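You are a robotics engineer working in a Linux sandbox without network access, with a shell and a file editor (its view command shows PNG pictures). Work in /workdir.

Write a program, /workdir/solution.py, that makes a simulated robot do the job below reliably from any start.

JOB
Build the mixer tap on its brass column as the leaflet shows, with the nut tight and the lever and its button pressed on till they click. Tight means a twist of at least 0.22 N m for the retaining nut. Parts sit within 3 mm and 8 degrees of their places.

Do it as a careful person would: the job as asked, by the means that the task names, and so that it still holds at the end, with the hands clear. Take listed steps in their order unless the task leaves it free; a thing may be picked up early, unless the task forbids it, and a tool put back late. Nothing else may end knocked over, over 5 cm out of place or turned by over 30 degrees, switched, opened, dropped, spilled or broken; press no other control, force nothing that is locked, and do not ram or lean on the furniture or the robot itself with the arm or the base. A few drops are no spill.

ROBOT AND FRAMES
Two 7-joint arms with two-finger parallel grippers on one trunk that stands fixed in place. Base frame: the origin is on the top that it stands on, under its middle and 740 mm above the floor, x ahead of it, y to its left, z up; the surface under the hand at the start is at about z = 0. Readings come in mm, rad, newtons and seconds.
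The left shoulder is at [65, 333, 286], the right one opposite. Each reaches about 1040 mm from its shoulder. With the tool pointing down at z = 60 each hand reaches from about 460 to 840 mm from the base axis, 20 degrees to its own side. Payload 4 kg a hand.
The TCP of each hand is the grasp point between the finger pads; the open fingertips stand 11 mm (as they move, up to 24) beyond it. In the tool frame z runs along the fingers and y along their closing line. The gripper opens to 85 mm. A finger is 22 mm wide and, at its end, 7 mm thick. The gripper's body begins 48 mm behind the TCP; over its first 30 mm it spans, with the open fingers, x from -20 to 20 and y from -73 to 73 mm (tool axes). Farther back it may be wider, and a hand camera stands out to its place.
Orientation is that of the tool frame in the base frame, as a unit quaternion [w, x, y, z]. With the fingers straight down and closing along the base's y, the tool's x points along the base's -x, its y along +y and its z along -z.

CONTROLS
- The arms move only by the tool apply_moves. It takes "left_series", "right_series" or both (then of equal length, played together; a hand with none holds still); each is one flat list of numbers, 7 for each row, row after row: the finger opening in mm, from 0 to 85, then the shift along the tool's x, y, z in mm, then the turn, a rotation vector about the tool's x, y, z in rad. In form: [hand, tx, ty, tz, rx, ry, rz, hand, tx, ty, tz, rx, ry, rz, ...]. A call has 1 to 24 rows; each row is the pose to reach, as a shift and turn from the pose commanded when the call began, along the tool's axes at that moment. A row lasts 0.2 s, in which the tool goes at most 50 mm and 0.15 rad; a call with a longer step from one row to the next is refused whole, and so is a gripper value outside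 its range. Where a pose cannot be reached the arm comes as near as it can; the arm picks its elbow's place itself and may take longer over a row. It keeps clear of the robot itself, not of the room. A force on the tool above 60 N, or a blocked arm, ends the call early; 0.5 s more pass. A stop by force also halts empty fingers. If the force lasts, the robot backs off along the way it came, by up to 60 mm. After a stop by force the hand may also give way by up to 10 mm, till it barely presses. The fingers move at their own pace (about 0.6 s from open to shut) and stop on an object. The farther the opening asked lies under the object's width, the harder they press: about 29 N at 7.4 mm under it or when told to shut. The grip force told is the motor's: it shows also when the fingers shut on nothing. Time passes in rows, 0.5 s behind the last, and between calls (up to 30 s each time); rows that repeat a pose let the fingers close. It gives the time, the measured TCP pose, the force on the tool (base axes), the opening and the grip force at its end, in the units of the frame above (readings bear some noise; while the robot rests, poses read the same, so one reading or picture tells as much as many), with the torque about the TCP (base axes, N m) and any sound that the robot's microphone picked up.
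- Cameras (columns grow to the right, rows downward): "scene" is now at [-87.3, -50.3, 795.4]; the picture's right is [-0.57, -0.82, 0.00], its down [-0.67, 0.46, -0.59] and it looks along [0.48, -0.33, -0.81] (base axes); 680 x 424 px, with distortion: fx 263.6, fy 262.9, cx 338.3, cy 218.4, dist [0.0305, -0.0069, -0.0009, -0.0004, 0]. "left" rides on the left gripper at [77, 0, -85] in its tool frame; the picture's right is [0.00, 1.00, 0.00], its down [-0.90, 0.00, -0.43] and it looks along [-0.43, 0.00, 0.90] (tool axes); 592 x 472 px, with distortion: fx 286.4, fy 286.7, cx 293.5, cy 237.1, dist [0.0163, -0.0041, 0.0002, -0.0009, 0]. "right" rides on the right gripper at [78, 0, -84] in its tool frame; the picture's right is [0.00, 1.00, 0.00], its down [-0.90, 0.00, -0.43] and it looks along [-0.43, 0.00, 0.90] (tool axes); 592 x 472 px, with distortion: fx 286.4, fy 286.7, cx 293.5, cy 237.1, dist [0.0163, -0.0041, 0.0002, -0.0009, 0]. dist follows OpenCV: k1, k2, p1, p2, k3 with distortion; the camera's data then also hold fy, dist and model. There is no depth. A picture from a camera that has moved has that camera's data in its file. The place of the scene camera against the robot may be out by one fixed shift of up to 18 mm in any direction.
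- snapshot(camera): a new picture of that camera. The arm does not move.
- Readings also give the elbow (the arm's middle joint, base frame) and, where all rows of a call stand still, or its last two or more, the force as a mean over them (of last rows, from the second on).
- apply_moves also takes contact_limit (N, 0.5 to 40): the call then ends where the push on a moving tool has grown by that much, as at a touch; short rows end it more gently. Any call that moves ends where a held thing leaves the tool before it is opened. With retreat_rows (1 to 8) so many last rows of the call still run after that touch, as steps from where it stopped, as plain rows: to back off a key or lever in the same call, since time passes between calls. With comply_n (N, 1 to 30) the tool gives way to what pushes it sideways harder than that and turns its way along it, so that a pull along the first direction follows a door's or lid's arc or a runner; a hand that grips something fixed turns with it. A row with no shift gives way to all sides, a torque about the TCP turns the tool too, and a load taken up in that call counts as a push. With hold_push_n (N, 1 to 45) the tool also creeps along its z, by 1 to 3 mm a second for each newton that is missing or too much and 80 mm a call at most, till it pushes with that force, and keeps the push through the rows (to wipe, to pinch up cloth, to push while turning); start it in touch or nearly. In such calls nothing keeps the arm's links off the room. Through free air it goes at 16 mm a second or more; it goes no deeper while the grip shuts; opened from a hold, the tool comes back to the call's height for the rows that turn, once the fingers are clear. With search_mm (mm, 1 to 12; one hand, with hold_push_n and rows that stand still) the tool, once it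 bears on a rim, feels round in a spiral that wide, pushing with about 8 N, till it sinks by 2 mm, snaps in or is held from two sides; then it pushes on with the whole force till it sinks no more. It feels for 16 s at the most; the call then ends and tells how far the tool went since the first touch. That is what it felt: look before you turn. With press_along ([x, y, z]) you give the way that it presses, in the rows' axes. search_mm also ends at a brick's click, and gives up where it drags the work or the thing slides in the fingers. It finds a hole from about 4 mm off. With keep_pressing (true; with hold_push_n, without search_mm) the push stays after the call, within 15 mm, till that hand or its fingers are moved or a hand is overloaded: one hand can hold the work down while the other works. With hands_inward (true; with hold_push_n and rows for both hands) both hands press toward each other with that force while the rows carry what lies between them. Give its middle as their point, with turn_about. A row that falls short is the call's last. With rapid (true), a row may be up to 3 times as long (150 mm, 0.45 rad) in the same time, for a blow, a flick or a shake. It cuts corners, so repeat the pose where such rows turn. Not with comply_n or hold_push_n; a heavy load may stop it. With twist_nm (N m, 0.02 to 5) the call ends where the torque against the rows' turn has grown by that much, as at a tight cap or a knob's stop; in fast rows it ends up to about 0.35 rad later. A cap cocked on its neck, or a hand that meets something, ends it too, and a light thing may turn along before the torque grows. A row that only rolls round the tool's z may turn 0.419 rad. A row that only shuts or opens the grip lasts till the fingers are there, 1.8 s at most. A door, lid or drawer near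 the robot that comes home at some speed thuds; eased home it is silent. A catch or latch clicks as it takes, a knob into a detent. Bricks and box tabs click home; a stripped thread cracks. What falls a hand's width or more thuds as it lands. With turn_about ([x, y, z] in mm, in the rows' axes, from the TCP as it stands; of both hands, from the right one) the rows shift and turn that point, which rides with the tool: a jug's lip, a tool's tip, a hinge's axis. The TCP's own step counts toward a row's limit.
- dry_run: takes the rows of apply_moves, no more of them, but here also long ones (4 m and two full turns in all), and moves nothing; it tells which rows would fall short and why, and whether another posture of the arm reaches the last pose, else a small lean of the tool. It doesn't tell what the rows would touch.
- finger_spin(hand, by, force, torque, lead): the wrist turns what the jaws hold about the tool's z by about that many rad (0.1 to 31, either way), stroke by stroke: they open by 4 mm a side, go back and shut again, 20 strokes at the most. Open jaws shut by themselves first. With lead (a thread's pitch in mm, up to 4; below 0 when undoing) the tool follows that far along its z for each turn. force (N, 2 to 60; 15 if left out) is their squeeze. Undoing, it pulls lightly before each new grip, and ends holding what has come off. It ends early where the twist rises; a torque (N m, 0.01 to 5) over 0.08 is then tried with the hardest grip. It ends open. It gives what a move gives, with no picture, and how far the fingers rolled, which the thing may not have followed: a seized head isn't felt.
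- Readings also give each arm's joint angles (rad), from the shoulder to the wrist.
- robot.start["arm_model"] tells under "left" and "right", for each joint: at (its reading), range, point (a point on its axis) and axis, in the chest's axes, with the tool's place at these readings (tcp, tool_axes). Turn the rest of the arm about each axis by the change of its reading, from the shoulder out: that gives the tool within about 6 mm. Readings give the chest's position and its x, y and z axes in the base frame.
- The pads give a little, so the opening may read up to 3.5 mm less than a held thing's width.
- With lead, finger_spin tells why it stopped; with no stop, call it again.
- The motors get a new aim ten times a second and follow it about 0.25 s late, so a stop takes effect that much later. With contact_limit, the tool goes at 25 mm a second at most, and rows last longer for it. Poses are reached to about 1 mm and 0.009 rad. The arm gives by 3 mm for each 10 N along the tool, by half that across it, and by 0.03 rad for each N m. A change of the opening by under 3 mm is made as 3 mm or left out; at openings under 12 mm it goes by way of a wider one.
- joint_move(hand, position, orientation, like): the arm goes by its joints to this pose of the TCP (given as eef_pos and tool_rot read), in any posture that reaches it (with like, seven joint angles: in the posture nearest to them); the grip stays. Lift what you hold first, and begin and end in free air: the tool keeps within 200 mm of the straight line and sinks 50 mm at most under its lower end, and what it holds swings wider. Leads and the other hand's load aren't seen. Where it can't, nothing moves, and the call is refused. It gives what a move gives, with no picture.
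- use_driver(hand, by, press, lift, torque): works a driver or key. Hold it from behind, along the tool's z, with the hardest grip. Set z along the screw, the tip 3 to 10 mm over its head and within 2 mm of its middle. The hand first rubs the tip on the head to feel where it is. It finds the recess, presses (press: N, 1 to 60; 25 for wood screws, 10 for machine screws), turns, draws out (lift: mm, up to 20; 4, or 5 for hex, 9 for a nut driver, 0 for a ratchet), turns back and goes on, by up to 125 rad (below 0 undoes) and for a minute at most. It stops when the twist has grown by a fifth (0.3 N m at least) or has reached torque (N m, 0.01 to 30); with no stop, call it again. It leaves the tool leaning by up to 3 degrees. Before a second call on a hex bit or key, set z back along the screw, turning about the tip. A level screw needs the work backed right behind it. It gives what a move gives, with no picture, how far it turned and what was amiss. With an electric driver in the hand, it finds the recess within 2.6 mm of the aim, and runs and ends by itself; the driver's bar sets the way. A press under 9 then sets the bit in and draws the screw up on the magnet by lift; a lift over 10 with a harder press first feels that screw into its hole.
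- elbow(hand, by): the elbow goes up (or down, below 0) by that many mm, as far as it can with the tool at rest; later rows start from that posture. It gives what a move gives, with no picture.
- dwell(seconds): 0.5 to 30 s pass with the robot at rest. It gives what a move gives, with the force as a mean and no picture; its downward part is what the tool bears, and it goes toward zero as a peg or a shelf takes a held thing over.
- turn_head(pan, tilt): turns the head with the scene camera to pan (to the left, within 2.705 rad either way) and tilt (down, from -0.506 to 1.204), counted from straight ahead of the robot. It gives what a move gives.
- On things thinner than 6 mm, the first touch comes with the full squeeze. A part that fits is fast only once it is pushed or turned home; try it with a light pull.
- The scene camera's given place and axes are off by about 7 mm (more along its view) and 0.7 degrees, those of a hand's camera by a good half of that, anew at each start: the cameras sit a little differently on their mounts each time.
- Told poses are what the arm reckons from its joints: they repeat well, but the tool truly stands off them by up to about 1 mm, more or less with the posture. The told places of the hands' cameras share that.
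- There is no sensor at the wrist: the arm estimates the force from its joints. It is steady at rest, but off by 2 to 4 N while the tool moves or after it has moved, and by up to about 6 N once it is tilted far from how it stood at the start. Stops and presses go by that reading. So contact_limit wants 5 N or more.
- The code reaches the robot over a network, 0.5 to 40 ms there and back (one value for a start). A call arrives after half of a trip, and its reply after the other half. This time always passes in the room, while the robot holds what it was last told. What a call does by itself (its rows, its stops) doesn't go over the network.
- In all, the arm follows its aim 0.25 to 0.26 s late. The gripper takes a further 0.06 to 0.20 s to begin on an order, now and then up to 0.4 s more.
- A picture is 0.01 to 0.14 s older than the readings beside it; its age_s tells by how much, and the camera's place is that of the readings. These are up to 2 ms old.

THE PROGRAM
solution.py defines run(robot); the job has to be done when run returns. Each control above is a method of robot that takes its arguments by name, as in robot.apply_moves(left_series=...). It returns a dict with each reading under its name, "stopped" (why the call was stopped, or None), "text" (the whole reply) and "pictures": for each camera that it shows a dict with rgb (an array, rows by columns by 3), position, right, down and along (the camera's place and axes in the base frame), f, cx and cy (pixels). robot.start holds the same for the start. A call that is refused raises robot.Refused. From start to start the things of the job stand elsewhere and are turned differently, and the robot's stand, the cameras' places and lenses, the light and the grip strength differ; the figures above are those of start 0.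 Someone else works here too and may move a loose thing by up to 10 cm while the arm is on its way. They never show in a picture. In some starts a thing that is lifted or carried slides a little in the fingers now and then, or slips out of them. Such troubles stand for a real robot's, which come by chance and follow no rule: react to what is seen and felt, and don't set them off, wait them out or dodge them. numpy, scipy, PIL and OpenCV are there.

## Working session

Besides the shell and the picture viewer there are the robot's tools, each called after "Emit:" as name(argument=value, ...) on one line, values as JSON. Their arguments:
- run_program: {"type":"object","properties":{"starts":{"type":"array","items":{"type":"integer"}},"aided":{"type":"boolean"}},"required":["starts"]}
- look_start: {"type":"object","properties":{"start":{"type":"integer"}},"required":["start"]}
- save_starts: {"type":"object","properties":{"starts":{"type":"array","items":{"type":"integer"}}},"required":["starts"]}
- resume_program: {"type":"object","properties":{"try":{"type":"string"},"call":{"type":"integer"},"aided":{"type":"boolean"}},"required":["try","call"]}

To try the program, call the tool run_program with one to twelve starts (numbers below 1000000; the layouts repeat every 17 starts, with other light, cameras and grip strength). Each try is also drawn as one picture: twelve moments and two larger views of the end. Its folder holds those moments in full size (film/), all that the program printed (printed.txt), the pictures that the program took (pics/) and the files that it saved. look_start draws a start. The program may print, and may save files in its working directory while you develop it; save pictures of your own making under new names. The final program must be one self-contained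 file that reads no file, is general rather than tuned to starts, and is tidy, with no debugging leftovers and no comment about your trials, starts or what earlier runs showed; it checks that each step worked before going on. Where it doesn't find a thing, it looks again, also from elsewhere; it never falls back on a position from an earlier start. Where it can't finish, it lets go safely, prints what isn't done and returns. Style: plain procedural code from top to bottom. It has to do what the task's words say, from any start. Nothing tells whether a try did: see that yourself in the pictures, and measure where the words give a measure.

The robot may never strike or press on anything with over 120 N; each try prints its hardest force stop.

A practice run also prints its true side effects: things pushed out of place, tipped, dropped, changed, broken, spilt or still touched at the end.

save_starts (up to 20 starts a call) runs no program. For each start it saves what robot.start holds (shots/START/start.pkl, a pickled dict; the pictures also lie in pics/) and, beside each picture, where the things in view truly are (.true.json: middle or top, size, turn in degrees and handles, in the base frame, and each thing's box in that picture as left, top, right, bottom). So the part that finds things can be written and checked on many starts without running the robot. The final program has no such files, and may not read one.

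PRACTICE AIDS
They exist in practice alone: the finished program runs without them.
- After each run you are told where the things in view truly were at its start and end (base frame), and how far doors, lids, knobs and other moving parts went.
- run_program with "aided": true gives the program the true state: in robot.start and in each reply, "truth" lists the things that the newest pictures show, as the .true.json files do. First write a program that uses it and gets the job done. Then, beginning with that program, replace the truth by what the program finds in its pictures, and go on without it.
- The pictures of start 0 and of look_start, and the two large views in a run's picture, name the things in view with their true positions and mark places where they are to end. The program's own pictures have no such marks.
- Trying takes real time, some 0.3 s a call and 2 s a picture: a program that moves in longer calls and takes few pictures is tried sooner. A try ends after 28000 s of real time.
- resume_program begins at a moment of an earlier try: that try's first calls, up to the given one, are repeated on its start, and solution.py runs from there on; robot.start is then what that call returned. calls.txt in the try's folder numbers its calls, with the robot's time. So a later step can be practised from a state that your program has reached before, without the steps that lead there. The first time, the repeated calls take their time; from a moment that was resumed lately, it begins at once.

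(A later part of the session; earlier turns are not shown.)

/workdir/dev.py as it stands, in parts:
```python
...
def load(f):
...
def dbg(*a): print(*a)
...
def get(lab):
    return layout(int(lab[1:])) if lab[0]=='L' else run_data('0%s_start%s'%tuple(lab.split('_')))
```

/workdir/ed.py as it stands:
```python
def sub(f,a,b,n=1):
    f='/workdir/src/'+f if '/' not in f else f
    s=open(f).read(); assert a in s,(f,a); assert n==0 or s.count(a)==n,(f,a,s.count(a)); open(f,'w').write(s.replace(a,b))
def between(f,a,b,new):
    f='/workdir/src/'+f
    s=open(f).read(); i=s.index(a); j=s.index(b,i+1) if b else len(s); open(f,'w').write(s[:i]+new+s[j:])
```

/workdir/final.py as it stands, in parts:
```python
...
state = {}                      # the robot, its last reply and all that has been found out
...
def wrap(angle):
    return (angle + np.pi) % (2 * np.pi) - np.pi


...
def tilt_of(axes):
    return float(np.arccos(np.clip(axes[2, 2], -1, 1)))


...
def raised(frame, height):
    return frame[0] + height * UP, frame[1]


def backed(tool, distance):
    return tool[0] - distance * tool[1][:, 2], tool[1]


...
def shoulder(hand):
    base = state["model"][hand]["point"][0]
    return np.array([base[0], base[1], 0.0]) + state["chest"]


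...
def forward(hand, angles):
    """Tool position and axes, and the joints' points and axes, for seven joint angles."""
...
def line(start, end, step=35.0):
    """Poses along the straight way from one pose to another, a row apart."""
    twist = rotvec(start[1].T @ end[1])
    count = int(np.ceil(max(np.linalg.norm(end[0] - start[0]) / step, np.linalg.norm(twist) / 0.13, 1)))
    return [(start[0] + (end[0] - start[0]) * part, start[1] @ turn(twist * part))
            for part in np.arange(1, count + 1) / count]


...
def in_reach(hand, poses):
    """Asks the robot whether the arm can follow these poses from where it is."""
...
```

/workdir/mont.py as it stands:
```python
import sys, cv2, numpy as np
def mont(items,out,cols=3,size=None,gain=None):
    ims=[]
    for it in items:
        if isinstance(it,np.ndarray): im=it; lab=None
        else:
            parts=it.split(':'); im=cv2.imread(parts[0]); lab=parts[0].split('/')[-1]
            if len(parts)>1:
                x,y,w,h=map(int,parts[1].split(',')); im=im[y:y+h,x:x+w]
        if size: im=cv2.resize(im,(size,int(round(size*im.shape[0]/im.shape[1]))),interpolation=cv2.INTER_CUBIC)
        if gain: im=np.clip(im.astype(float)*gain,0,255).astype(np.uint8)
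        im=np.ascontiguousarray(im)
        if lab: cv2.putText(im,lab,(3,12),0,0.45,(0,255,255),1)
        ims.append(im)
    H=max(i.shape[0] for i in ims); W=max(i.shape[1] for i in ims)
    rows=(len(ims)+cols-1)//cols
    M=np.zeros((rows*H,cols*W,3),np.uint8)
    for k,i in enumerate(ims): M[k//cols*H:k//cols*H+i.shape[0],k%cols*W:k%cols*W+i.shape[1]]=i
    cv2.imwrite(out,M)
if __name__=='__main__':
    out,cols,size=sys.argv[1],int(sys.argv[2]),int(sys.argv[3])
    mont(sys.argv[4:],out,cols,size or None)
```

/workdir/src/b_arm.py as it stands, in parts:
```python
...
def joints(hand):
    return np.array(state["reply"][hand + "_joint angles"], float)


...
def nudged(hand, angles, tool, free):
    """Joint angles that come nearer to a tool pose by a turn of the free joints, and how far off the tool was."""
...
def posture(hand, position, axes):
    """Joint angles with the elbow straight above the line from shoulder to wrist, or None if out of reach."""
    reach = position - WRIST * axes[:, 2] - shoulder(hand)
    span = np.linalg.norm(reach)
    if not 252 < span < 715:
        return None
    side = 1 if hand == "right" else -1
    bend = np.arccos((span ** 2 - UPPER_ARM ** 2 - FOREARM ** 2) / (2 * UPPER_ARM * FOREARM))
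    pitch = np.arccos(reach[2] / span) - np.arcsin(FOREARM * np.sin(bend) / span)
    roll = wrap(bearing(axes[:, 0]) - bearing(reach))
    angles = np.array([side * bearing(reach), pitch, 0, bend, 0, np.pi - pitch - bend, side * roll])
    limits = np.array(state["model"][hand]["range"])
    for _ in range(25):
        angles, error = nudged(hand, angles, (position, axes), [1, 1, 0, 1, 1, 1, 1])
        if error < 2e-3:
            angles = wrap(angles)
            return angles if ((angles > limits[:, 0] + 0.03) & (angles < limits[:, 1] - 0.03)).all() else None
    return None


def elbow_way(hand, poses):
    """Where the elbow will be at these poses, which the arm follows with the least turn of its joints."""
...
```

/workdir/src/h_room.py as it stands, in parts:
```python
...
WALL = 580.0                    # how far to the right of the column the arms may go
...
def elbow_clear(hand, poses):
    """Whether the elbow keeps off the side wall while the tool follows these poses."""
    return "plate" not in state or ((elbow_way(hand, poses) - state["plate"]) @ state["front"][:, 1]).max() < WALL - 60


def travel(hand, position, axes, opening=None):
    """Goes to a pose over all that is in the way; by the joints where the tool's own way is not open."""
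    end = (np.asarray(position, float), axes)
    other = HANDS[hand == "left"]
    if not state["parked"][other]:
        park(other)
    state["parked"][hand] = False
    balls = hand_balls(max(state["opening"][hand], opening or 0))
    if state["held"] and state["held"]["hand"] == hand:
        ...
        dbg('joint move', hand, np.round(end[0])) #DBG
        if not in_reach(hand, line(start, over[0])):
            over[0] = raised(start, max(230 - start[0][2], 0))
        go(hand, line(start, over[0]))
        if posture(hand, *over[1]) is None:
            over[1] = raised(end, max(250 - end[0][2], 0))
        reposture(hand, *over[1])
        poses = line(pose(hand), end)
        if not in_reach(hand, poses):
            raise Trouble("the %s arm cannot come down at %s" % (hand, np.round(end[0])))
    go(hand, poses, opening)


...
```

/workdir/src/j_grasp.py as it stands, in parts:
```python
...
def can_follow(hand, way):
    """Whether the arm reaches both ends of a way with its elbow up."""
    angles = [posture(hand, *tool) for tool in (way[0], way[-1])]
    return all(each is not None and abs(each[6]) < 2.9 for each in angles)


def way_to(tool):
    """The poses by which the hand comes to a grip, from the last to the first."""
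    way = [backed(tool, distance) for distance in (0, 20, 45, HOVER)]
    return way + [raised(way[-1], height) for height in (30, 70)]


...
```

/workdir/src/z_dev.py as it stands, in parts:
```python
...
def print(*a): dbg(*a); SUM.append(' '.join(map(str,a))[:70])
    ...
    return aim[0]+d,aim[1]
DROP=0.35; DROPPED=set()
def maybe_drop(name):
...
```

```bash
cd /workdir && cat dev.py | head -40; cat t_x.py; for s in 3015 3016 3013; do echo == $s; grep -n -B8 -A3 "STOP" runs/043_start$s/log.txt | cut -c1-200 | head -70; done
```

```text
import pickle,json,glob,time,sys
for f in sorted(glob.glob('/workdir/src/[a-s]_*.py')): exec(compile(open(f).read(),f,'exec'))
from mont import mont
np.set_printoptions(precision=2,suppress=True,linewidth=200)
def fresh():
    state.setdefault('bench',{})
    state.update(mount={c:np.zeros(6) for c in ('left','right','scene')},offset={c:np.zeros(3) for c in ('left','right','scene')})
fresh()
def load(f):
    d=pickle.load(open(f,'rb'))
    d['log']=[View(v,rgb=cv2.imdecode(v['rgb'],1)) for v in d['log']]
    state.update(model=d['model'],chest=d['chest'])
    L=d['log']
    for a,b in zip(L,L[1:]):
        if a.get('truth') is not None and b.get('truth'):
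            a['truth']=a['truth']+[t for t in b['truth'] if t['foot_top_z'][0]<10 and not any(u['name']==t['name'] and (t['name']!='glide ring' or np.linalg.norm(np.subtract(u['centre'],t['centre']))<30) for u in a['truth'])]
    return d
def bgr(v): return np.ascontiguousarray(v['rgb'][:,:,::-1])

RUNS=sorted(glob.glob('/workdir/runs/00[89]_*/data.pkl'),key=lambda f:int(f.split('start')[1].split('/')[0]))
def draw(v,pts,size=400,margin=20,extra=None,box=None):
    px=project(v,pts); 
    if box is None:
        c=(px.max(0)+px.min(0))/2; r=(px.max(0)-px.min(0)).max()/2+margin
    else: c,r=box
    k=size/(2*r); M=np.array([[k,0,size/2-k*c[0]],[0,k,size/2-k*c[1]]])
    im=cv2.warpAffine(np.clip(shades(v)[:,:,2::-1]*[100,120,100],0,255).astype(np.uint8),M,(size,size),flags=cv2.INTER_CUBIC)
    for p in px@M[:,:2].T+M[:,2]: cv2.circle(im,(int(p[0]*8),int(p[1]*8)),8,(255,0,255),-1,cv2.LINE_AA,3)
    if extra is not None:
        for p in extra@M[:,:2].T+M[:,2]: cv2.circle(im,(int(p[0]*8),int(p[1]*8)),8,(0,255,255),-1,cv2.LINE_AA,3)
    return im
from scipy.optimize import least_squares
def geofit(views,outline,placed,guess,reaches,prior):
    """outline(x,eye)->(rows,visible); everything may depend on x"""
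    x=np.array(guess,float); guess=x.copy(); prior=np.array(prior,float)
    for reach in reaches:
        E=[]
        for v in views:
            p,A,m=placed(x,v); eye=A.T@(camera_pose(v,m)[0]-p)
            rows,vis=outline(x,eye); vis=vis&in_sight(v,p+rows[:,:3]@A.T)
import sys
from dev import *
d=get(sys.argv[1]); a,b=int(sys.argv[2]),int(sys.argv[3])
for t in d['trace']:
    if a<=t['call']<=b:
        h=sys.argv[4] if len(sys.argv)>4 else 'right'
        p,w,f,tq,g=t[h]
        print(t['call'],t['name'],round(t['t'],1),np.round(p[0],1),'w',w,'F',np.round(f,1),'g',g,str(t['stopped'])[:60],t['heard'],t['held'])
== 3015
88- shut 21.2
89-  T hold [-0.  -1.2  0.4] tilt 13 13 yaw -1
90-  hub [ 0.9 -1.1] [-0.5  2. ] 0.45
91-  hub [ 0.  -0.1] [-0.2 -0. ] 0.57
92-  T hold [-1.   0.6 -1.4] tilt 1 0 yaw 0
93-  hub [0.1 6.9] [-7.   0.8] 0.51
94-  lag -0.2
95- lowered True 39.7
96:  STOP 457 apply_moves stopped in row 4 (left hand): it sank and bears again, or is held from two sides; the commanded pose is now the measured
97-  feel [ -1.3  -0.2 -41.9] stopped in row 4 (left hand): it sank and bears again, or is held from two sides; the comm
98- felt -1.3
99-  T hold [-1.3  0.4 -2.4] tilt 1 2 yaw 0
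--
244- button [(0.75, 1.6), (0.51, 1.6), (0.5, 0.9), (0.48, 0.9), (0.47, 0.9), (0.46, 0.9), (0.43, 1.6)]
245- turn cost 14.2 224
246- turn right from 1.57 to 0.0 leans 0.39 1.18 [250. -65.   2.]
247- turn hover 0.78 [-0.1 -0.2  0.2]
248- shut 18.0
249-  T hold [ 3.  -7.   9.2] tilt 90 90 
250-  elbow right [ 0.6  0.7 -0.6  1.9  0.8  1.1  0.4] [ 227. -622.  327.]
251-joint move right [259. -81.  88.]
252:  STOP 1026 apply_moves stopped in row 12 (right hand): the arm was blocked (upper arm on something outside); the commanded pose is now the meas
253:  STOP 1028 apply_moves stopped in row 4 (right hand): the arm was blocked (upper arm on something outside); the commanded pose is now the measu
254-Trying again, since the right arm was stopped on its way: stopped in row 4 (right hand): the arm was blocked (upper arm on something outside); the commanded pose is now the measured one.
255:  STOP 1029 apply_moves stopped in row 3 (right hand): the arm was blocked (upper arm on something outside); the commanded pose is now the measu
256-  elbow right [-0.5  0.8 -0.7  2.1 -0.6  1.1  2.5] [ 105. -467.  596.]
257-joint move right [ 249. -128.  155.]
258- study button [249. -63.   9.] 194
== 3016
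195- button [(0.86, 3.1), (0.41, 0.9), (0.38, 0.9), (0.35, 0.9), (0.34, 1.6), (0.34, 0.9), (0.33, 0.9)]
196- turn cost 27.4 720
197- turn right from 3.14 to 1.57 leans 0.59 0.98 [254. -71.   9.]
198- turn hover 0.84 [-0.1 -0.1  0.7]
199- shut 18.1
200-  T hold [-0.1 -0.3 14.8] tilt 180 180 
201-  elbow right [ 1.1  0.7 -0.1  1.9 -0.2  1.1 -0.2] [ 142. -480.  524.]
202-joint move right [259. -81.  92.]
203:  STOP 830 apply_moves stopped in row 5 (right hand): the arm was blocked (upper arm on something outside); the commanded pose is now the measu
204-Trying again, since the right arm was stopped on its way: stopped in row 5 (right hand): the arm was blocked (upper arm on something outside); the commanded pose is now the measured one.
205:  STOP 831 apply_moves stopped in row 3 (right hand): the arm was blocked (upper arm on something outside); the commanded pose is now the measu
206-  elbow right [-0.5  0.6 -0.8  2.2 -0.6  1.   2.4] [ 110. -457.  629.]
207-joint move right [ 249. -129.  155.]
208- study button [249. -64.   9.] 160
== 3013
231- study limiter ring [158. 121.   5.] 180
232-  T near [160.0, 122.0, 5.0] 0 -14.0
233- standing limiter ring [161. 121.   0.] 0.58
234- plan right True 1.3 tilt 0.0 [-0. -0. 25.]
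235- hover [0.4 0.  0. ] 0.93
236-  T lying [ 1.4 -0.6  0.1] tilt 0 0 
237- shut 32.8
238-  T hold [ 1.  -0.7  0.1] tilt 0 0 
239:  STOP 874 apply_moves stopped in row 9 (right hand): the held thing left the tool; the commanded pose is now the measured one
240-  HEARD 874 thud
241-  SLID 874 apply_moves [  6.9 -41.6 172.2] tilt 1 z [2.0, 11.0] w 0.0
242-Trying again, since the right arm was stopped on its way: stopped in row 9 (right hand): the held thing left the tool; the commanded pose is now the measured one.
--
293-  T near [356.0, -67.0, 65.0] 90 94.0
294- standing lever [ 359. -105.    0.] 0.15
295- standing spout [358. -73.  26.] 0.1
296- poses [(0.4, 0.3), (0.5, 1.5), (0.5, 2.9)]
297- turn cost 73.6 246
298- turn right from 2.88 to 0.48 leans 1.28 1.18 [ 361. -375.   30.]
299-  elbow right [-0.2  0.1 -0.2  1.7  0.   1.4  0. ] [  84. -676.  399.]
300-joint move right [ 341. -179.   73.]
301:  STOP 1126 apply_moves stopped in row 7 (right hand): the arm was blocked (upper arm on something outside); the commanded pose is now the measu
302-Trying again, since the right arm was stopped on its way: stopped in row 7 (right hand): the arm was blocked (upper arm on something outside); the commanded pose is now the measured one.
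303- known [(0.31, array([ 322., -101.])), (0.28, array([-64., 342.])), (0.26, array([355., -81.])), (0.25, array([204., 107.])), (0.23, array([ -62., -436.])), (0.23, array([345.,  40.]))]
304-right hand would fall short: row 18, 19, 20, 21, 22, 23, 24 (row 18: joint 6, 7 at its end (1 is at the shoulder); short by 9.0 mm and 0.087 rad; another posture of the arm reaches the last pose)
--
342- standing lever [358. -99.   0.] 0.09
343- standing spout [ 334. -107.   29.] 0.09
344- poses [(0.39, 0.6), (0.56, 1.6), (0.5, 2.9)]
345- turn cost 92.1 102
346- turn right from 1.63 to 1.57 leans 0.12 0.1 [ 372. -451.   41.]
347- turn hover 0.73 [-3.   0.9  0.3]
348- shut 28.1
349-  T hold [ 24.1 -26.7  32.5] tilt 93 87 yaw 88
350:  STOP 1223 apply_moves stopped in row 5 (right hand): the held thing left the tool; the commanded pose is now the measured one
351-Trying again, since the right arm was stopped on its way: stopped in row 5 (right hand): the held thing left the tool; the commanded pose is now the measured one.
352-joint move right [ 228. -472.  320.]
353- known [(0.31, array([ 322., -101.])), (0.3, array([-64., 330.])), (0.23, array([-64., 413.])), (0.22, array([205., 107.])), (0.2, array([ -65., -504.])), (0.18, array([ -61., -326.]))]
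--
493- button [(0.83, 1.6), (0.57, 0.9), (0.53, 0.9), (0.53, 0.9), (0.52, 1.6), (0.49, 0.9), (0.47, 1.6)]
494- turn cost 15.7 44
495- turn right from 1.57 to 0.0 leans 0.39 1.18 [ 250. -167.    2.]
496- turn hover 0.72 [0.4 0.2 0. ]
497- shut 17.7
498-  T hold [-6.4  3.2 12. ] tilt 90 90 
499-  elbow right [-0.4  0.6  0.2  1.9 -0.1  1.1  0.1] [ 212. -635.  429.]
500-joint move right [ 259. -183.   88.]
501:  STOP 1708 apply_moves stopped in row 5 (right hand): the arm was blocked (upper arm on something outside); the commanded pose is now the measu
502-Trying again, since the right arm was stopped on its way: stopped in row 5 (right hand): the arm was blocked (upper arm on something outside); the commanded pose is now the measured one.
503:  STOP 1709 apply_moves stopped in row 3 (right hand): the arm was blocked (upper arm on something outside); the commanded pose is now the measu
504- study button [ 250. -166.    9.] 361
505-  T near [249.0, -165.0, 8.0] 0 -13.0
506- standing button [ 249. -166.    0.] 0.95
```

```bash
cd /workdir && cat > t_w.py <<'E'
import sys
from dev import *
for key,a,b in (('43_3015',1020,1032),('43_3016',824,834),('43_3013',1120,1128),('43_3013',1702,1710)):
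    d=get(key); print(key,'plate',d['plate'],'front',d['front'][:,0],'shoulder',shoulder('right'))
    for t in d['trace']:
        if a<=t['call']<=b:
            p=t['right'][0]; q,el=t['q']['right']
            pts=forward('right',np.array(q))[2]
            side=lambda x:(x-d['plate'])@d['front'][:,1]
            print(t['call'],t['name'][:6],np.round(p[0]),'z',np.round(p[1][:,2],2),'q',np.round(q,1),'el',np.round(el),'side el %.0f wr %.0f'%(side(np.array(el)),side(pts[5])),'F',np.round(t['right'][2]),str(t['stopped'])[:40])
E
OMP_NUM_THREADS=1 python t_w.py
```

```text
43_3015 plate [385.18  65.28   0.  ] front [-1.  0.  0.] shoulder [  60.1 -329.9  285.7]
1021 apply_ [341. -89. 350.] z [ 0.17 -0.35 -0.92] q [ 0.5  0.3 -0.7  1.5  0.5  1.7  0.8] el [ 183. -275.  684.] side el 340 wr 47 F [ 2. -0.  0.] None
1022 joint_ [259. -81. 350.] z [-0.46  0.8  -0.38] q [-0.   0.3 -0.   2.1 -0.9  1.6  2.5] el [ 178. -340.  690.] side el 406 wr 394 F [-2.  3.  2.] None
1024 apply_ [260. -81.  88.] z [-0.46  0.8  -0.38] q [-0.2  1.  -0.2  2.2 -1.   1.   3.1] el [ 408. -389.  515.] side el 454 wr 394 F [-2.  3.  3.] None
1025 apply_ [258. -80.  53.] z [-0.46  0.8  -0.38] q [-0.2  1.1 -0.3  2.1 -0.9  0.9  3.1] el [ 427. -419.  472.] side el 484 wr 393 F [0. 5. 2.] None
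1026 apply_ [258. -78.  37.] z [-0.47  0.78 -0.41] q [-0.4  1.2 -0.5  2.1 -0.7  0.7  2.9] el [ 426. -472.  437.] side el 537 wr 385 F [-2.  3.  2.] stopped in row 12 (right hand): the arm 
1027 apply_ [258. -78.  37.] z [-0.47  0.78 -0.41] q [-0.4  1.2 -0.5  2.1 -0.7  0.7  2.9] el [ 426. -472.  437.] side el 537 wr 385 F [-2.  3.  2.] None
1028 apply_ [259. -86.  45.] z [-0.5   0.76 -0.41] q [-0.4  1.2 -0.5  2.1 -0.7  0.8  2.8] el [ 421. -474.  448.] side el 539 wr 388 F [-1.  3.  3.] stopped in row 4 (right hand): the arm w
1029 apply_ [262. -98.  55.] z [-0.52  0.75 -0.4 ] q [-0.4  1.2 -0.5  2.1 -0.6  0.8  2.7] el [ 414. -485.  453.] side el 550 wr 396 F [-1.  4.  1.] stopped in row 3 (right hand): the arm w
1030 apply_ [262. -99. 210.] z [-0.52  0.75 -0.4 ] q [-0.5  0.8 -0.7  2.1 -0.6  1.1  2.5] el [ 310. -468.  595.] side el 533 wr 398 F [-1.  4.  2.] None
1032 apply_ [263. -99. 349.] z [-0.52  0.75 -0.4 ] q [-0.6  0.4 -0.8  2.  -0.7  1.5  2.3] el [ 197. -429.  671.] side el 495 wr 397 F [-3.  5.  4.] None
43_3016 plate [385.34  65.11   0.  ] front [-1. -0.  0.] shoulder [  60.  -330.   285.9]
825 apply_ [259. -81.  92.] z [-0.42  0.72 -0.56] q [ 0.   0.8 -0.1  2.3 -1.1  1.   3. ] el [ 364. -323.  577.] side el 388 wr 369 F [-1.  2.  1.] None
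826 apply_ [260. -82.  57.] z [-0.42  0.72 -0.56] q [-0.1  0.9 -0.2  2.2 -1.   0.8  3.1] el [ 395. -364.  538.] side el 429 wr 369 F [1. 1. 1.] None
827 apply_ [259. -81.  24.] z [-0.41  0.72 -0.55] q [-0.4  1.2 -0.6  2.2 -0.7  0.5  2.7] el [ 415. -477.  457.] side el 542 wr 371 F [ 1.  2. -0.] None
828 apply_ [259. -80.  23.] z [-0.41  0.72 -0.56] q [-0.4  1.2 -0.6  2.2 -0.6  0.5  2.7] el [ 415. -485.  449.] side el 550 wr 369 F [1. 2. 0.] stopped in row 4 (right hand): the force
829 apply_ [259. -81.  22.] z [-0.41  0.72 -0.55] q [-0.4  1.2 -0.6  2.2 -0.6  0.5  2.7] el [ 415. -485.  450.] side el 550 wr 369 F [-0.  2. -0.] None
830 apply_ [262. -92.  36.] z [-0.43  0.72 -0.55] q [-0.4  1.1 -0.6  2.2 -0.6  0.5  2.6] el [ 406. -485.  469.] side el 550 wr 379 F [-2.  2. -0.] stopped in row 5 (right hand): the arm w
831 apply_ [ 264. -100.   44.] z [-0.45  0.71 -0.54] q [-0.4  1.1 -0.6  2.2 -0.5  0.6  2.6] el [ 400. -485.  480.] side el 550 wr 385 F [-2.  3. -0.] stopped in row 3 (right hand): the arm w
832 apply_ [ 263. -101.  210.] z [-0.45  0.71 -0.54] q [-0.5  0.6 -0.8  2.2 -0.6  1.   2.4] el [ 268. -456.  629.] side el 521 wr 386 F [-0.  2. -2.] None
834 apply_ [ 264. -101.  350.] z [-0.44  0.71 -0.55] q [-0.7  0.3 -0.9  2.  -0.7  1.4  2.2] el [ 153. -412.  688.] side el 476 wr 386 F [-1.  2. -1.] None
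43_3013 plate [385.65 -36.75   0.  ] front [-1.  0.  0.] shoulder [  60.  -329.9  285.8]
1121 apply_ [ 391. -330.  329.] z [-0.    0.01 -1.  ] q [-0.2  0.1 -0.2  1.7  0.   1.4  0. ] el [  84. -340.  706.] side el 303 wr 295 F [-2. -0.  1.] None
1123 apply_ [ 390. -330.  350.] z [ 0.    0.01 -1.  ] q [-0.2  0.1 -0.2  1.7  0.   1.4  0. ] el [  79. -339.  706.] side el 302 wr 295 F [-2.  0. -3.] None
1124 joint_ [ 341. -179.  350.] z [ 0.2   0.94 -0.28] q [-0.5  0.2  0.   2.3 -1.1  1.5  2.4] el [ 130. -378.  698.] side el 341 wr 433 F [-2.  0.  1.] None
1126 apply_ [ 341. -178.  154.] z [ 0.18  0.94 -0.3 ] q [-0.8  0.9 -0.4  2.4 -1.2  0.9  3.1] el [ 283. -583.  538.] side el 546 wr 432 F [1. 0. 3.] stopped in row 7 (right hand): the arm w
1127 apply_ [ 340. -178.  194.] z [ 0.18  0.94 -0.3 ] q [-0.8  0.8 -0.4  2.5 -1.2  1.   2.9] el [ 250. -555.  586.] side el 518 wr 432 F [ 0. -1.  0.] None
43_3013 plate [385.65 -36.75   0.  ] front [-1.  0.  0.] shoulder [  60.  -329.9  285.8]
1703 apply_ [ 260. -182.   88.] z [-0.46  0.8  -0.38] q [-0.5  1.  -0.3  2.1 -0.6  1.   2.9] el [ 367. -515.  506.] side el 478 wr 393 F [0. 2. 4.] None
1704 apply_ [ 259. -183.   53.] z [-0.46  0.8  -0.38] q [-0.6  1.1 -0.4  2.1 -0.5  0.9  2.8] el [ 377. -543.  464.] side el 506 wr 394 F [0. 2. 2.] None
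1705 apply_ [ 259. -182.   21.] z [-0.46  0.8  -0.38] q [-0.7  1.3 -0.5  2.1 -0.3  0.8  2.7] el [ 371. -584.  412.] side el 547 wr 393 F [ 0. -0.  3.] None
1706 apply_ [ 259. -182.   19.] z [-0.46  0.8  -0.38] q [-0.7  1.3 -0.5  2.1 -0.3  0.8  2.7] el [ 372. -584.  409.] side el 547 wr 393 F [ 1. -1.  3.] stopped in row 5 (right hand): the force
1707 apply_ [ 258. -182.   19.] z [-0.47  0.8  -0.38] q [-0.7  1.3 -0.5  2.1 -0.3  0.8  2.7] el [ 372. -584.  409.] side el 547 wr 392 F [ 0. -0.  1.] None
1708 apply_ [ 264. -192.   27.] z [-0.48  0.79 -0.38] q [-0.7  1.3 -0.5  2.  -0.3  0.9  2.7] el [ 369. -584.  418.] side el 547 wr 401 F [-1.  1.  2.] stopped in row 5 (right hand): the arm w
1709 apply_ [ 267. -198.   31.] z [-0.49  0.79 -0.37] q [-0.7  1.2 -0.5  2.  -0.3  0.9  2.7] el [ 366. -584.  424.] side el 547 wr 406 F [-0.  4.  2.] stopped in row 3 (right hand): the arm w
1710 apply_ [ 267. -198.  210.] z [-0.48  0.79 -0.37] q [-0.8  0.8 -0.7  2.1 -0.4  1.2  2.5] el [ 268. -542.  584.] side el 505 wr 406 F [0. 1. 0.] None
```

```bash
cd /workdir && rm -rf src_bak_1540 && cp -r src src_bak_1540 && grep -n "can_follow\|elbow_way\|elbow_clear" src/[a-n]_*.py src/z_dev.py && cat ed.py && sed -n 1,140p src/i_find.py
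```

```text
src/b_arm.py:66:def elbow_way(hand, poses):
src/h_room.py:84:def elbow_clear(hand, poses):
src/h_room.py:86:    return "plate" not in state or ((elbow_way(hand, poses) - state["plate"]) @ state["front"][:, 1]).max() < WALL - 60
src/h_room.py:109:    if poses and not elbow_clear(hand, poses): dbg('  elbow', hand, np.round(joints(hand), 1), np.round(elbow_way(hand, poses).min(axis=0))) #DBG
src/h_room.py:110:    if poses is None or not elbow_clear(hand, poses) or not in_reach(hand, poses):
src/j_grasp.py:43:def can_follow(hand, way):
src/j_grasp.py:86:            if total < best[0] and can_follow(hand, way) and can_follow(hand, end):
src/k_turn.py:73:                 if can_follow(hand, [way[0], raised(way[3], 110)]))
src/k_turn.py:82:            if total < best[0] and can_follow(hand, [end, raised(end, 200)]):
src/l_build.py:157:        if np.isfinite(cost) and can_follow(hand, arc):
src/m_start.py:26:        if can_follow(hand, [tool]):
src/z_dev.py:63:        if tilt_of(-to[1])<1 and can_follow(h,[to]) and clearance(b,line((p,A),to))>15 and (balls_at(b,[to])[0,:,2]-b[:,3]).min()>60: break
def sub(f,a,b,n=1):
    f='/workdir/src/'+f if '/' not in f else f
    s=open(f).read(); assert a in s,(f,a); assert n==0 or s.count(a)==n,(f,a,s.count(a)); open(f,'w').write(s.replace(a,b))
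def between(f,a,b,new):
    f='/workdir/src/'+f
    s=open(f).read(); i=s.index(a); j=s.index(b,i+1) if b else len(s); open(f,'w').write(s[:i]+new+s[j:])


# ---------------------------------------------------------------- looking round

def in_the_open(eye, points):
    """Which points the eye sees past the robot's posts, the plate, the tap and the leaflet."""
    parts = np.linspace(0.03, 1, 24).reshape((-1,) + (1,) * points.ndim)
    return gaps(points + parts * (eye - points)).min(axis=0) > 0


def in_frame(tool, points, margin):
    """Which points a hand's camera has in its picture, over the fingers and with this margin, from this tool pose."""
    up, aside, along = ((points - tool[0] - tool[1] @ CAMERA_PLACE) @ tool[1] @ turn([0, -CAMERA_TILT, 0])).T
    return (np.abs(aside) < along - margin) & (up < 0.8 * along - margin) & (up > margin - 0.15 * along)


def good_for_looking(hand, tool):
    balls = hand_balls(85)
    return (strain(hand, *tool) < 6 and (balls_at(balls, [tool])[..., 2] - balls[:, 3]).min() > LOOSE_TOP
            and clearance(balls, [tool]) > 20 and posture(hand, *tool) is not None)


def vantages(points, distance, others):
    """Hands and poses from which a camera looks down on these points from about this far, unlike the other views."""
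    options, rays = [], [unit(points.mean(axis=0) - camera_pose(view)[0]) for view in others]
    yaws, leans, rows = np.arange(16) * np.pi / 8, (-0.5, -0.3, -0.12, 0, 0.2, 0.45), (-0.46, -0.33, -0.1)
    for hand, yaw, lean, row, far in product(state["column"], yaws, leans, rows, (1, 1.3)):
        axes = down(yaw, lean)
        ray = axes @ turn([0, -CAMERA_TILT - np.arctan(row), 0]) @ UP
        eye = points.mean(axis=0) * [1, 1, 0] - ray * distance * far
        tool = (eye - axes @ CAMERA_PLACE, axes)
        cost = (6 * np.arccos(-ray[2]) + 0.5 * abs(lean) + 4 * (far - 1) + abs(row + 0.33) + strain(hand, *tool)
                + 0.1 * np.linalg.norm(rotvec(pose(hand)[1].T @ axes)) + 0.3 * state["parked"][hand])
        if cost < 14:
            cost += sum(3 for other in state["poor eyes"] if np.linalg.norm(other - eye) < 60)
            cost += 25 * (1 - in_the_open(eye, points).mean()) + 10 * (1 - in_frame(tool, points, 22).mean())
            cost += sum(11 * max(1.1 - np.arccos(min(ray @ other, 1)), 0) for other in rays)
            options.append((cost, hand, tool))
    return ((hand, tool) for _, hand, tool in sorted(options, key=FIRST) if good_for_looking(hand, tool))


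def look_from(hand, tool):
    """A picture from this pose, or None if the arm cannot get there."""
    try:
        if abs(joints(hand)[2]) > 1.3:
            park(hand)
        travel(hand, *tool, 85)
    except Trouble as trouble:
        print("Looking from elsewhere, since %s." % trouble)
        return None
    return look(hand)


def look_at(points, distance, others=()):
    """A picture of these points from a hand's camera, or None if no arm can give one."""
    for hand, tool in islice(vantages(points, distance, others), 5):
        view = look_from(hand, tool)
        if view:
            return view
    return None


def bench_area():
    return (-80, state["plate"][0] + 240), (state["plate"][1] - 580, state["plate"][1] + 600)


def survey(height):
    """Takes new pictures with the hands at this height, till all of the bench has been seen from well above."""
    points = ground(*bench_area(), 30, 10).reshape(-1, 3)
    points = points[gaps(points) > 15]
    options = []
    for hand, azimuth, radius, roll, lean in product(state["column"], np.linspace(-1.4, 1.4, 9), (220, 320, 420),
                                                     (-2.1, -1, 0, 1, 2.1), (-0.3, 0, 0.3)):
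        tool = (shoulder(hand) * [1, 1, 0] + radius * heading(azimuth) + height * UP, down(azimuth + roll, lean))
        if strain(hand, *tool) < 1.5 and good_for_looking(hand, tool):
            eye = tool[0] + tool[1] @ CAMERA_PLACE
            steep = np.clip(2.2 - 1.6 * np.linalg.norm((points - eye)[:, :2], axis=1) / eye[2], 0, 1)
            options.append((hand, azimuth, tool, in_frame(tool, points, 50) * steep * in_the_open(eye, points)))
    seen, chosen = np.zeros(len(points)), []
    while options:
        best = max(options, key=lambda option: np.maximum(option[3] - seen, 0).sum())
        if np.maximum(best[3] - seen, 0).sum() < 8:
            break
        seen = np.maximum(seen, best[3])
        chosen.append(best)
    views = [look_from(hand, tool) for hand, _, tool, _ in sorted(chosen, key=lambda option: option[:2])]
    state["views"], state["doubts"] = [view for view in views if view], []
    state.setdefault("first views", state["views"][:])


def bare(view):
    """Per pixel, 0 or 1: whether it shows the bench itself."""
    if "bare" not in view:
        red, blue = colours(view)[..., 1], colours(view)[..., 2]
        mask = (red > -0.2) & (red < 0.09) & (blue > -0.35) & (blue < 0.12)
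        view["bare"] = cv2.erode(cv2.medianBlur(mask.astype(np.uint8), 3), np.ones((3, 3), np.uint8))
    return view["bare"]


def seen_empty(views, points):
    """Which points some view sees the bench through."""
    empty = np.zeros(points.shape[:-1], bool)
    for view in views:
        empty |= in_sight(view, points) & (sample(bare(view), project(view, points)) > 0.5)
    return empty


def find_leaflet(views):
    """The block of the leaflet that stands behind the plate."""
    best = (-np.inf, None)
    local = ground((30, 280), (-420, 420), 4, 0)
    for yaw in bearing(-state["front"][:, 0]) + np.arange(-0.2, 0.21, 0.025):
        points = state["plate"] + local @ turn(yaw * UP).T
        filled = 1 - seen_empty(views, points).astype(np.float32)
        wide, short = cv2.blur(filled, (105, 5)), cv2.blur(filled, (9, 5))
        score = shifted(wide, 12, 0, 4) - shifted(wide, -12, 0, 4)
        score -= (shifted(short, 12, 235, 4) + shifted(short, 12, -235, 4)) / 4
        score[:7], score[-6:], score[:, :65], score[:, -65:] = -1, -1, -1, -1
        if score.max() > best[0]:
            best = (score.max(), leaflet_block(points[np.unravel_index(score.argmax(), score.shape)], yaw, 215))
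    return best[1]


def clutter(views, middle, own=(), pitch=3):
    """A function that tells how far balls within 50 pitches of a place are from all that lies there but own balls."""
    levels = np.arange(3, LOOSE_TOP, 7)
    points = middle * [1, 1, 0] + pitch * ground((-50, 50), (-50, 50), 1, 0)
    others = np.ones(points.shape[:2], bool)
    for ball in own:
        others &= np.linalg.norm(points[..., :2] - ball[:2], axis=-1) > ball[3] + 4
    filled = np.array([others & ~seen_empty(views, points + level * UP) for level in levels])
    filled = np.logical_or.accumulate(filled[::-1])[::-1]
    room = pitch * np.minimum([cv2.distanceTransform(np.uint8(~layer), cv2.DIST_L2, 5) for layer in filled], 99)

    def gap(middles, radii):
        cell = np.clip(np.round((middles[..., :2] - points[0, 0, :2]) / pitch).astype(int), 0, 99)
        level = np.round((middles[..., 2] - 0.7 * radii - 6) / 7).astype(int)
        found = room[np.clip(level, 0, len(levels) - 1), cell[..., 0], cell[..., 1]] - radii
        return np.where(level < len(levels), np.minimum(found, 99), 99)
```

```bash
cd /workdir && python - <<'E'
from ed import *
between('b_arm.py','def elbow_way',None,'''def elbow_way(hand, angles, poses):
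    """Where the elbow will be at these poses, which the arm follows with the least turn of its joints."""
    places = []
    for tool in poses:
        for _ in range(2):
            moved = nudged(hand, angles, tool, np.ones(7))[0]
            angles = moved if abs(moved[6]) < 3.08 else nudged(hand, angles, tool, [1, 1, 1, 1, 1, 1, 0])[0]
        places.append(forward(hand, angles)[2][3])
    return np.array(places)
''')
between('h_room.py','def elbow_clear','def travel','''def elbow_clear(hand, angles, poses):
    """Whether the elbow keeps off the side wall while the tool follows these poses from these joint angles."""
    if "plate" not in state:
        return True
    return ((elbow_way(hand, angles, poses) - state["plate"]) @ state["front"][:, 1]).max() < WALL - 60


''')
sub('h_room.py',"if poses and not elbow_clear(hand, poses): dbg('  elbow', hand, np.round(joints(hand), 1), np.round(elbow_way(hand, poses).min(axis=0)))","if poses and not elbow_clear(hand, joints(hand), poses): dbg('  elbow', hand, np.round(joints(hand), 1), np.round(elbow_way(hand, joints(hand), poses).min(axis=0)))")
sub('h_room.py',"if poses is None or not elbow_clear(hand, poses) or not in_reach(hand, poses):","if poses is None or not elbow_clear(hand, joints(hand), poses) or not in_reach(hand, poses):")
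sub('h_room.py',"        if not in_reach(hand, poses):\n            raise","        if not elbow_clear(hand, joints(hand), poses) or not in_reach(hand, poses):\n            raise")
between('j_grasp.py','def can_follow','def way_to','''def can_follow(hand, way):
    """Whether the arm, coming from above with its elbow up, gets to both ends of a way and keeps off the wall."""
    angles = [posture(hand, *tool) for tool in (way[0], way[-1])]
    if any(each is None or abs(each[6]) > 2.9 for each in angles):
        return False
    top = raised(way[-1], max(350 - way[-1][0][2], 0))
    above = posture(hand, *top)
    if above is None:
        top, above = way[-1], angles[1]
    return abs(above[6] - angles[0][6]) < np.pi and elbow_clear(hand, above, line(top, way[0]))


''')
E
cat > t_w2.py <<'E'
import sys
from dev import *
for key,a in (('43_3015',1026),('43_3016',828),('43_3013',1126),('43_3013',1706)):
    d=get(key); state.update(plate=d['plate'],front=d['front'])
    print(np.array(d['model']['right']['range']).T)
    t=[t for t in d['trace'] if t['call']==a][0]; end=t['right'][0]
    top=raised(end,350-end[0][2]); q=posture('right',*top)
    print(key,can_follow('right',[end,raised(end,200)]),q,posture('right',*end))
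    print(np.round((elbow_way('right',q,line(top,end))-d['plate'])@d['front'][:,1]))
# how often do the low poses of past runs pass?
import glob
n=bad=0
for f in sorted(glob.glob('runs/04[013]_*/data.pkl')):
    d=pickle.load(open(f,'rb')); state.update(plate=d['plate'],front=d['front'],model=d['model'],chest=d['chest'])
    last=None
    for t in d['trace']:
        h=t['held']
        if h and h!=last:
            end=t[h[0]][0]; n+=1
            if not can_follow(h[0],way_to(end)): bad+=1; print(f,t['call'],h,np.round(end[0]),round(tilt_of(-end[1]),2),posture(h[0],*end),posture(h[0],*raised(end,350-end[0][2])))
        last=h
print(n,bad)
E
OMP_NUM_THREADS=1 python t_w2.py
```

```text
[[-3.05 -2.2  -3.05  0.03 -3.05 -2.04 -3.05]
 [ 3.05  2.2   3.05  2.53  3.05  2.04  3.05]]
43_3015 True [ 0.03  0.28  0.    2.05 -0.92  1.62  2.47] [ 0.03  1.1   0.    2.14  2.05 -1.1   0.11]
[397. 396. 395. 394. 394. 394. 443. 479. 483.]
[[-3.05 -2.2  -3.05  0.03 -3.05 -2.04 -3.05]
 [ 3.05  2.2   3.05  2.53  3.05  2.04  3.05]]
43_3016 True [ 0.08  0.17  0.    2.01 -0.85  1.55  2.31] [ 0.08  1.02  0.    2.22  1.95 -0.94  0.11]
[393. 391. 389. 387. 385. 384. 384. 384. 438. 476.]
[[-3.05 -2.2  -3.05  0.03 -3.05 -2.04 -3.05]
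 [ 3.05  2.2   3.05  2.53  3.05  2.04  3.05]]
43_3013 False [-0.56  0.2   0.    2.33 -1.1   1.53  2.41] [-0.56  0.88  0.    2.45  1.88 -1.21  0.02]
[362. 384. 407. 429. 450. 562.]
[[-3.05 -2.2  -3.05  0.03 -3.05 -2.04 -3.05]
 [ 3.05  2.2   3.05  2.53  3.05  2.04  3.05]]
43_3013 True [-0.29  0.32  0.    2.02 -0.71  1.79  2.61] [-0.29  1.17  0.    2.07  2.35 -1.11  0.08]
[343. 350. 359. 367. 375. 383. 415. 423. 446. 465.]
runs/040_start1003/data.pkl 192 ('right', 'spout') [ 335. -222.  109.] 0.33 [ 0.03  0.32  0.    2.38 -0.72  0.51 -2.67] None
runs/040_start1003/data.pkl 270 ('right', 'cartridge') [ 533. -771.  149.] 0.0 [-0.75  0.95  0.    0.86  0.    1.33  2.55] None
runs/040_start1016/data.pkl 93 ('right', 'foot ring') [ 226. -444.   85.] 0.6 [-1.18  0.56  0.    2.31 -0.49  0.83  2.92] [-1.18  0.02  0.    1.88 -0.36  1.73  2.51]
runs/041_start2006/data.pkl 200 ('right', 'spout') [ 334. -221.  109.] 0.32 [ 0.05  0.31  0.    2.38 -0.69  0.5  -2.7 ] None
runs/043_start3015/data.pkl 729 ('left', 'cartridge') [260.  24.  70.] 0.98 [1.22 1.13 0.   1.24 0.28 1.73 0.23] None
runs/043_start3015/data.pkl 1056 ('left', 'button') [ 249. -132.   89.] 0.59 [1.28 1.11 0.   0.89 0.16 1.72 0.26] None
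runs/043_start3017/data.pkl 776 ('right', 'button') [ 232. -631.   97.] 0.4 None [-1.06 -0.19  0.    1.97 -0.01  0.97  0.01]
395 7
```

```bash
cd /workdir && python - <<'E'
from ed import *
sub('b_arm.py',"abs(moved[6]) < 3.08","abs(moved[6]) < 3.0")
sub('b_arm.py',"""            angles = wrap(angles)
            return""","""            if angles[5] < 0:       # the same pose with the wrist bent the usual way
                angles[4:] = angles[4] + np.pi, -angles[5], angles[6] + np.pi
            angles = wrap(angles)
            return""")
sub('/workdir/t_w2.py',"end=t[h[0]][0]; n+=1","end=backed(t[h[0]][0],-75 if 0 else 0); n+=1")
sub('/workdir/t_w2.py',"can_follow(h[0],way_to(end))","can_follow(h[0],[backed(end,-75),raised(end,70)])")
E
OMP_NUM_THREADS=1 python t_w2.py
```

```text
[[-3.05 -2.2  -3.05  0.03 -3.05 -2.04 -3.05]
 [ 3.05  2.2   3.05  2.53  3.05  2.04  3.05]]
43_3015 False [ 0.03  0.28  0.    2.05 -0.92  1.62  2.47] None
[397. 396. 395. 394. 394. 445. 485. 489. 513.]
[[-3.05 -2.2  -3.05  0.03 -3.05 -2.04 -3.05]
 [ 3.05  2.2   3.05  2.53  3.05  2.04  3.05]]
43_3016 False [ 0.08  0.17  0.    2.01 -0.85  1.55  2.31] None
[393. 391. 389. 387. 385. 384. 384. 438. 478. 505.]
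[[-3.05 -2.2  -3.05  0.03 -3.05 -2.04 -3.05]
 [ 3.05  2.2   3.05  2.53  3.05  2.04  3.05]]
43_3013 False [-0.56  0.2   0.    2.33 -1.1   1.53  2.41] None
[362. 384. 407. 429. 538. 618.]
[[-3.05 -2.2  -3.05  0.03 -3.05 -2.04 -3.05]
 [ 3.05  2.2   3.05  2.53  3.05  2.04  3.05]]
43_3013 False [-0.29  0.32  0.    2.02 -0.71  1.79  2.61] None
[343. 350. 359. 367. 375. 410. 439. 448. 469. 485.]
runs/040_start1003/data.pkl 192 ('right', 'spout') [ 335. -222.  109.] 0.33 [ 0.03  0.32  0.    2.38 -0.72  0.51 -2.67] None
runs/040_start1016/data.pkl 93 ('right', 'foot ring') [ 226. -444.   85.] 0.6 [-1.18  0.56  0.    2.31 -0.49  0.83  2.92] [-1.18  0.02  0.    1.88 -0.36  1.73  2.51]
runs/041_start2006/data.pkl 200 ('right', 'spout') [ 334. -221.  109.] 0.32 [ 0.05  0.31  0.    2.38 -0.69  0.5  -2.7 ] None
runs/043_start3017/data.pkl 776 ('right', 'button') [ 232. -631.   97.] 0.4 None [-1.06 -0.19  0.    1.97 -0.01  0.97  0.01]
runs/043_start3018/data.pkl 416 ('right', 'nut') [ 125. -778.   82.] 0.69 None [-1.35 -0.08  0.    2.03  0.25  0.53 -0.37]
395 5
```

```bash
cd /workdir && cat > t_w3.py <<'E'
from dev import *
for key,a in (('40_1003',192),('41_2006',200),('40_1016',93)):
    d=get(key); state.update(plate=d['plate'],front=d['front'])
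    for t in d['trace']:
        if a-9<=t['call']<=a+3:
            p=t['right'][0]; print(t['call'],t['name'],np.round(p[0]),np.round(p[1][:,2],2),posture('right',*p),t.get('q') and np.round(t['q']['right'][0],2))
E
OMP_NUM_THREADS=1 python t_w3.py; grep -A12 "== spout" runs/041_start2006/log.txt | cut -c1-150
```

```text
185 apply_moves [ 337. -225.  101.] [ 0.04  0.38 -0.92] [-0.06  0.37  0.    2.4  -0.87  0.53 -2.47] None
187 apply_moves [ 337. -200.   37.] [ 0.04  0.33 -0.94] [ 0.11  0.57  0.    2.44 -1.39  0.33 -2.02] None
188 apply_moves [ 338. -199.   38.] [ 0.04  0.33 -0.94] [ 0.11  0.57  0.    2.44 -1.41  0.33 -2.02] None
189 apply_moves [ 336. -199.   37.] [ 0.04  0.33 -0.94] [ 0.11  0.57  0.    2.45 -1.42  0.33 -2.  ] None
190 apply_moves [ 337. -198.   37.] [ 0.03  0.32 -0.95] [ 0.12  0.56  0.    2.44 -1.38  0.33 -2.05] None
191 apply_moves [ 337. -198.   37.] [ 0.03  0.32 -0.95] [ 0.12  0.56  0.    2.44 -1.38  0.33 -2.05] None
192 apply_moves [ 335. -222.  109.] [ 0.03  0.32 -0.95] [ 0.03  0.32  0.    2.38 -0.72  0.51 -2.67] None
194 apply_moves [ 244. -185.  170.] [-0.39  0.05 -0.92] [ 0.4   0.29  0.    2.12 -0.22  1.09  0.91] None
195 apply_moves [ 229. -105.  106.] [-0.45  0.22 -0.87] [ 0.47  0.51  0.    2.17 -0.55  0.88  0.84] None
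193 apply_moves [ 334. -224.  106.] [ 0.04  0.35 -0.94] [-0.01  0.33  0.    2.4  -0.79  0.51 -2.57] None
195 apply_moves [ 338. -198.   38.] [ 0.03  0.31 -0.95] [ 0.13  0.56  0.    2.43 -1.33  0.32 -2.09] None
196 apply_moves [ 338. -197.   37.] [ 0.03  0.31 -0.95] [ 0.13  0.56  0.    2.43 -1.36  0.32 -2.07] None
197 apply_moves [ 338. -198.   38.] [ 0.02  0.31 -0.95] [ 0.13  0.56  0.    2.42 -1.29  0.32 -2.15] None
198 apply_moves [ 338. -198.   38.] [ 0.03  0.31 -0.95] [ 0.13  0.56  0.    2.44 -1.35  0.32 -2.07] None
199 apply_moves [ 337. -198.   38.] [ 0.03  0.31 -0.95] [ 0.13  0.56  0.    2.44 -1.35  0.31 -2.07] None
200 apply_moves [ 334. -221.  109.] [ 0.03  0.31 -0.95] [ 0.05  0.31  0.    2.38 -0.69  0.5  -2.7 ] None
202 apply_moves [ 244. -184.  172.] [-0.39  0.05 -0.92] [ 0.4   0.29  0.    2.12 -0.22  1.1   0.92] None
203 apply_moves [ 231. -104.  107.] [-0.45  0.22 -0.86] [ 0.46  0.51  0.    2.16 -0.54  0.89  0.84] None
86 apply_moves [ 226. -443.   86.] [ 0.14  0.55 -0.82] [-1.17  0.56  0.    2.31 -0.49  0.83  2.92] None
88 apply_moves [ 239. -403.   24.] [ 0.15  0.55 -0.82] None None
89 apply_moves [ 237. -402.   23.] [ 0.15  0.55 -0.82] None None
90 apply_moves [ 238. -402.   24.] [ 0.14  0.54 -0.83] None None
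91 apply_moves [ 237. -402.   24.] [ 0.15  0.55 -0.82] None None
92 apply_moves [ 237. -402.   24.] [ 0.15  0.55 -0.82] None None
93 apply_moves [ 226. -444.   85.] [ 0.15  0.55 -0.82] [-1.18  0.56  0.    2.31 -0.49  0.83  2.92] None
95 apply_moves [ 476. -479.  155.] [ 0.38 -0.42 -0.82] [-0.07  0.34  0.    2.27  1.41  0.41 -2.07] None
96 apply_moves [ 384. -428.  137.] [ 0.08 -0.56 -0.82] [ 0.24  0.41  0.    2.26  0.92  0.79 -2.44] None
== spout call 109 t 171.3 q3 0.607
 room [(0.85, 'lever', array([ 281., -344.,    0.])), (0.78, 'lever', array([ 282., -343.,    0.]))]
 inspect lever [ 281. -344.    0.] ['0.84 [ 283. -343.]', '0.30 [ 279. -211.]']
 inspect lever [ 283. -343.    0.] ['0.83 [ 283. -342.]', '0.31 [ 279. -211.]']
 plan right True 11.5 tilt 0.2 [-1. -1. 30.]
 hover [ 0.4 -3.6  0. ] 0.05
Trying again, since the lever is no longer where it was.
 room [(0.85, 'lever', array([ 281., -344.,    0.])), (0.84, 'lever', array([ 283., -343.,    0.]))]
 inspect lever [ 281. -344.    0.] []
 room [(0.77, 'lever', array([ 267., -366.,    0.]))]
 inspect lever [ 267. -366.    0.] ['0.81 [ 237. -411.]']
 inspect lever [ 237. -411.    0.] ['0.83 [ 236. -411.]']
 inspect lever [ 236. -411.    0.] ['0.81 [ 236. -411.]']
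```

```bash
cd /workdir && sed -i 's/^DROP=0.35;/DROP=0.0;/' src/z_dev.py && python mkfinal.py /workdir/solution.py && wc -l solution.py
```

```text
unused ['run'] twice []
unused local in_reach {None}
2094 lines; long: []
2094 solution.py
```

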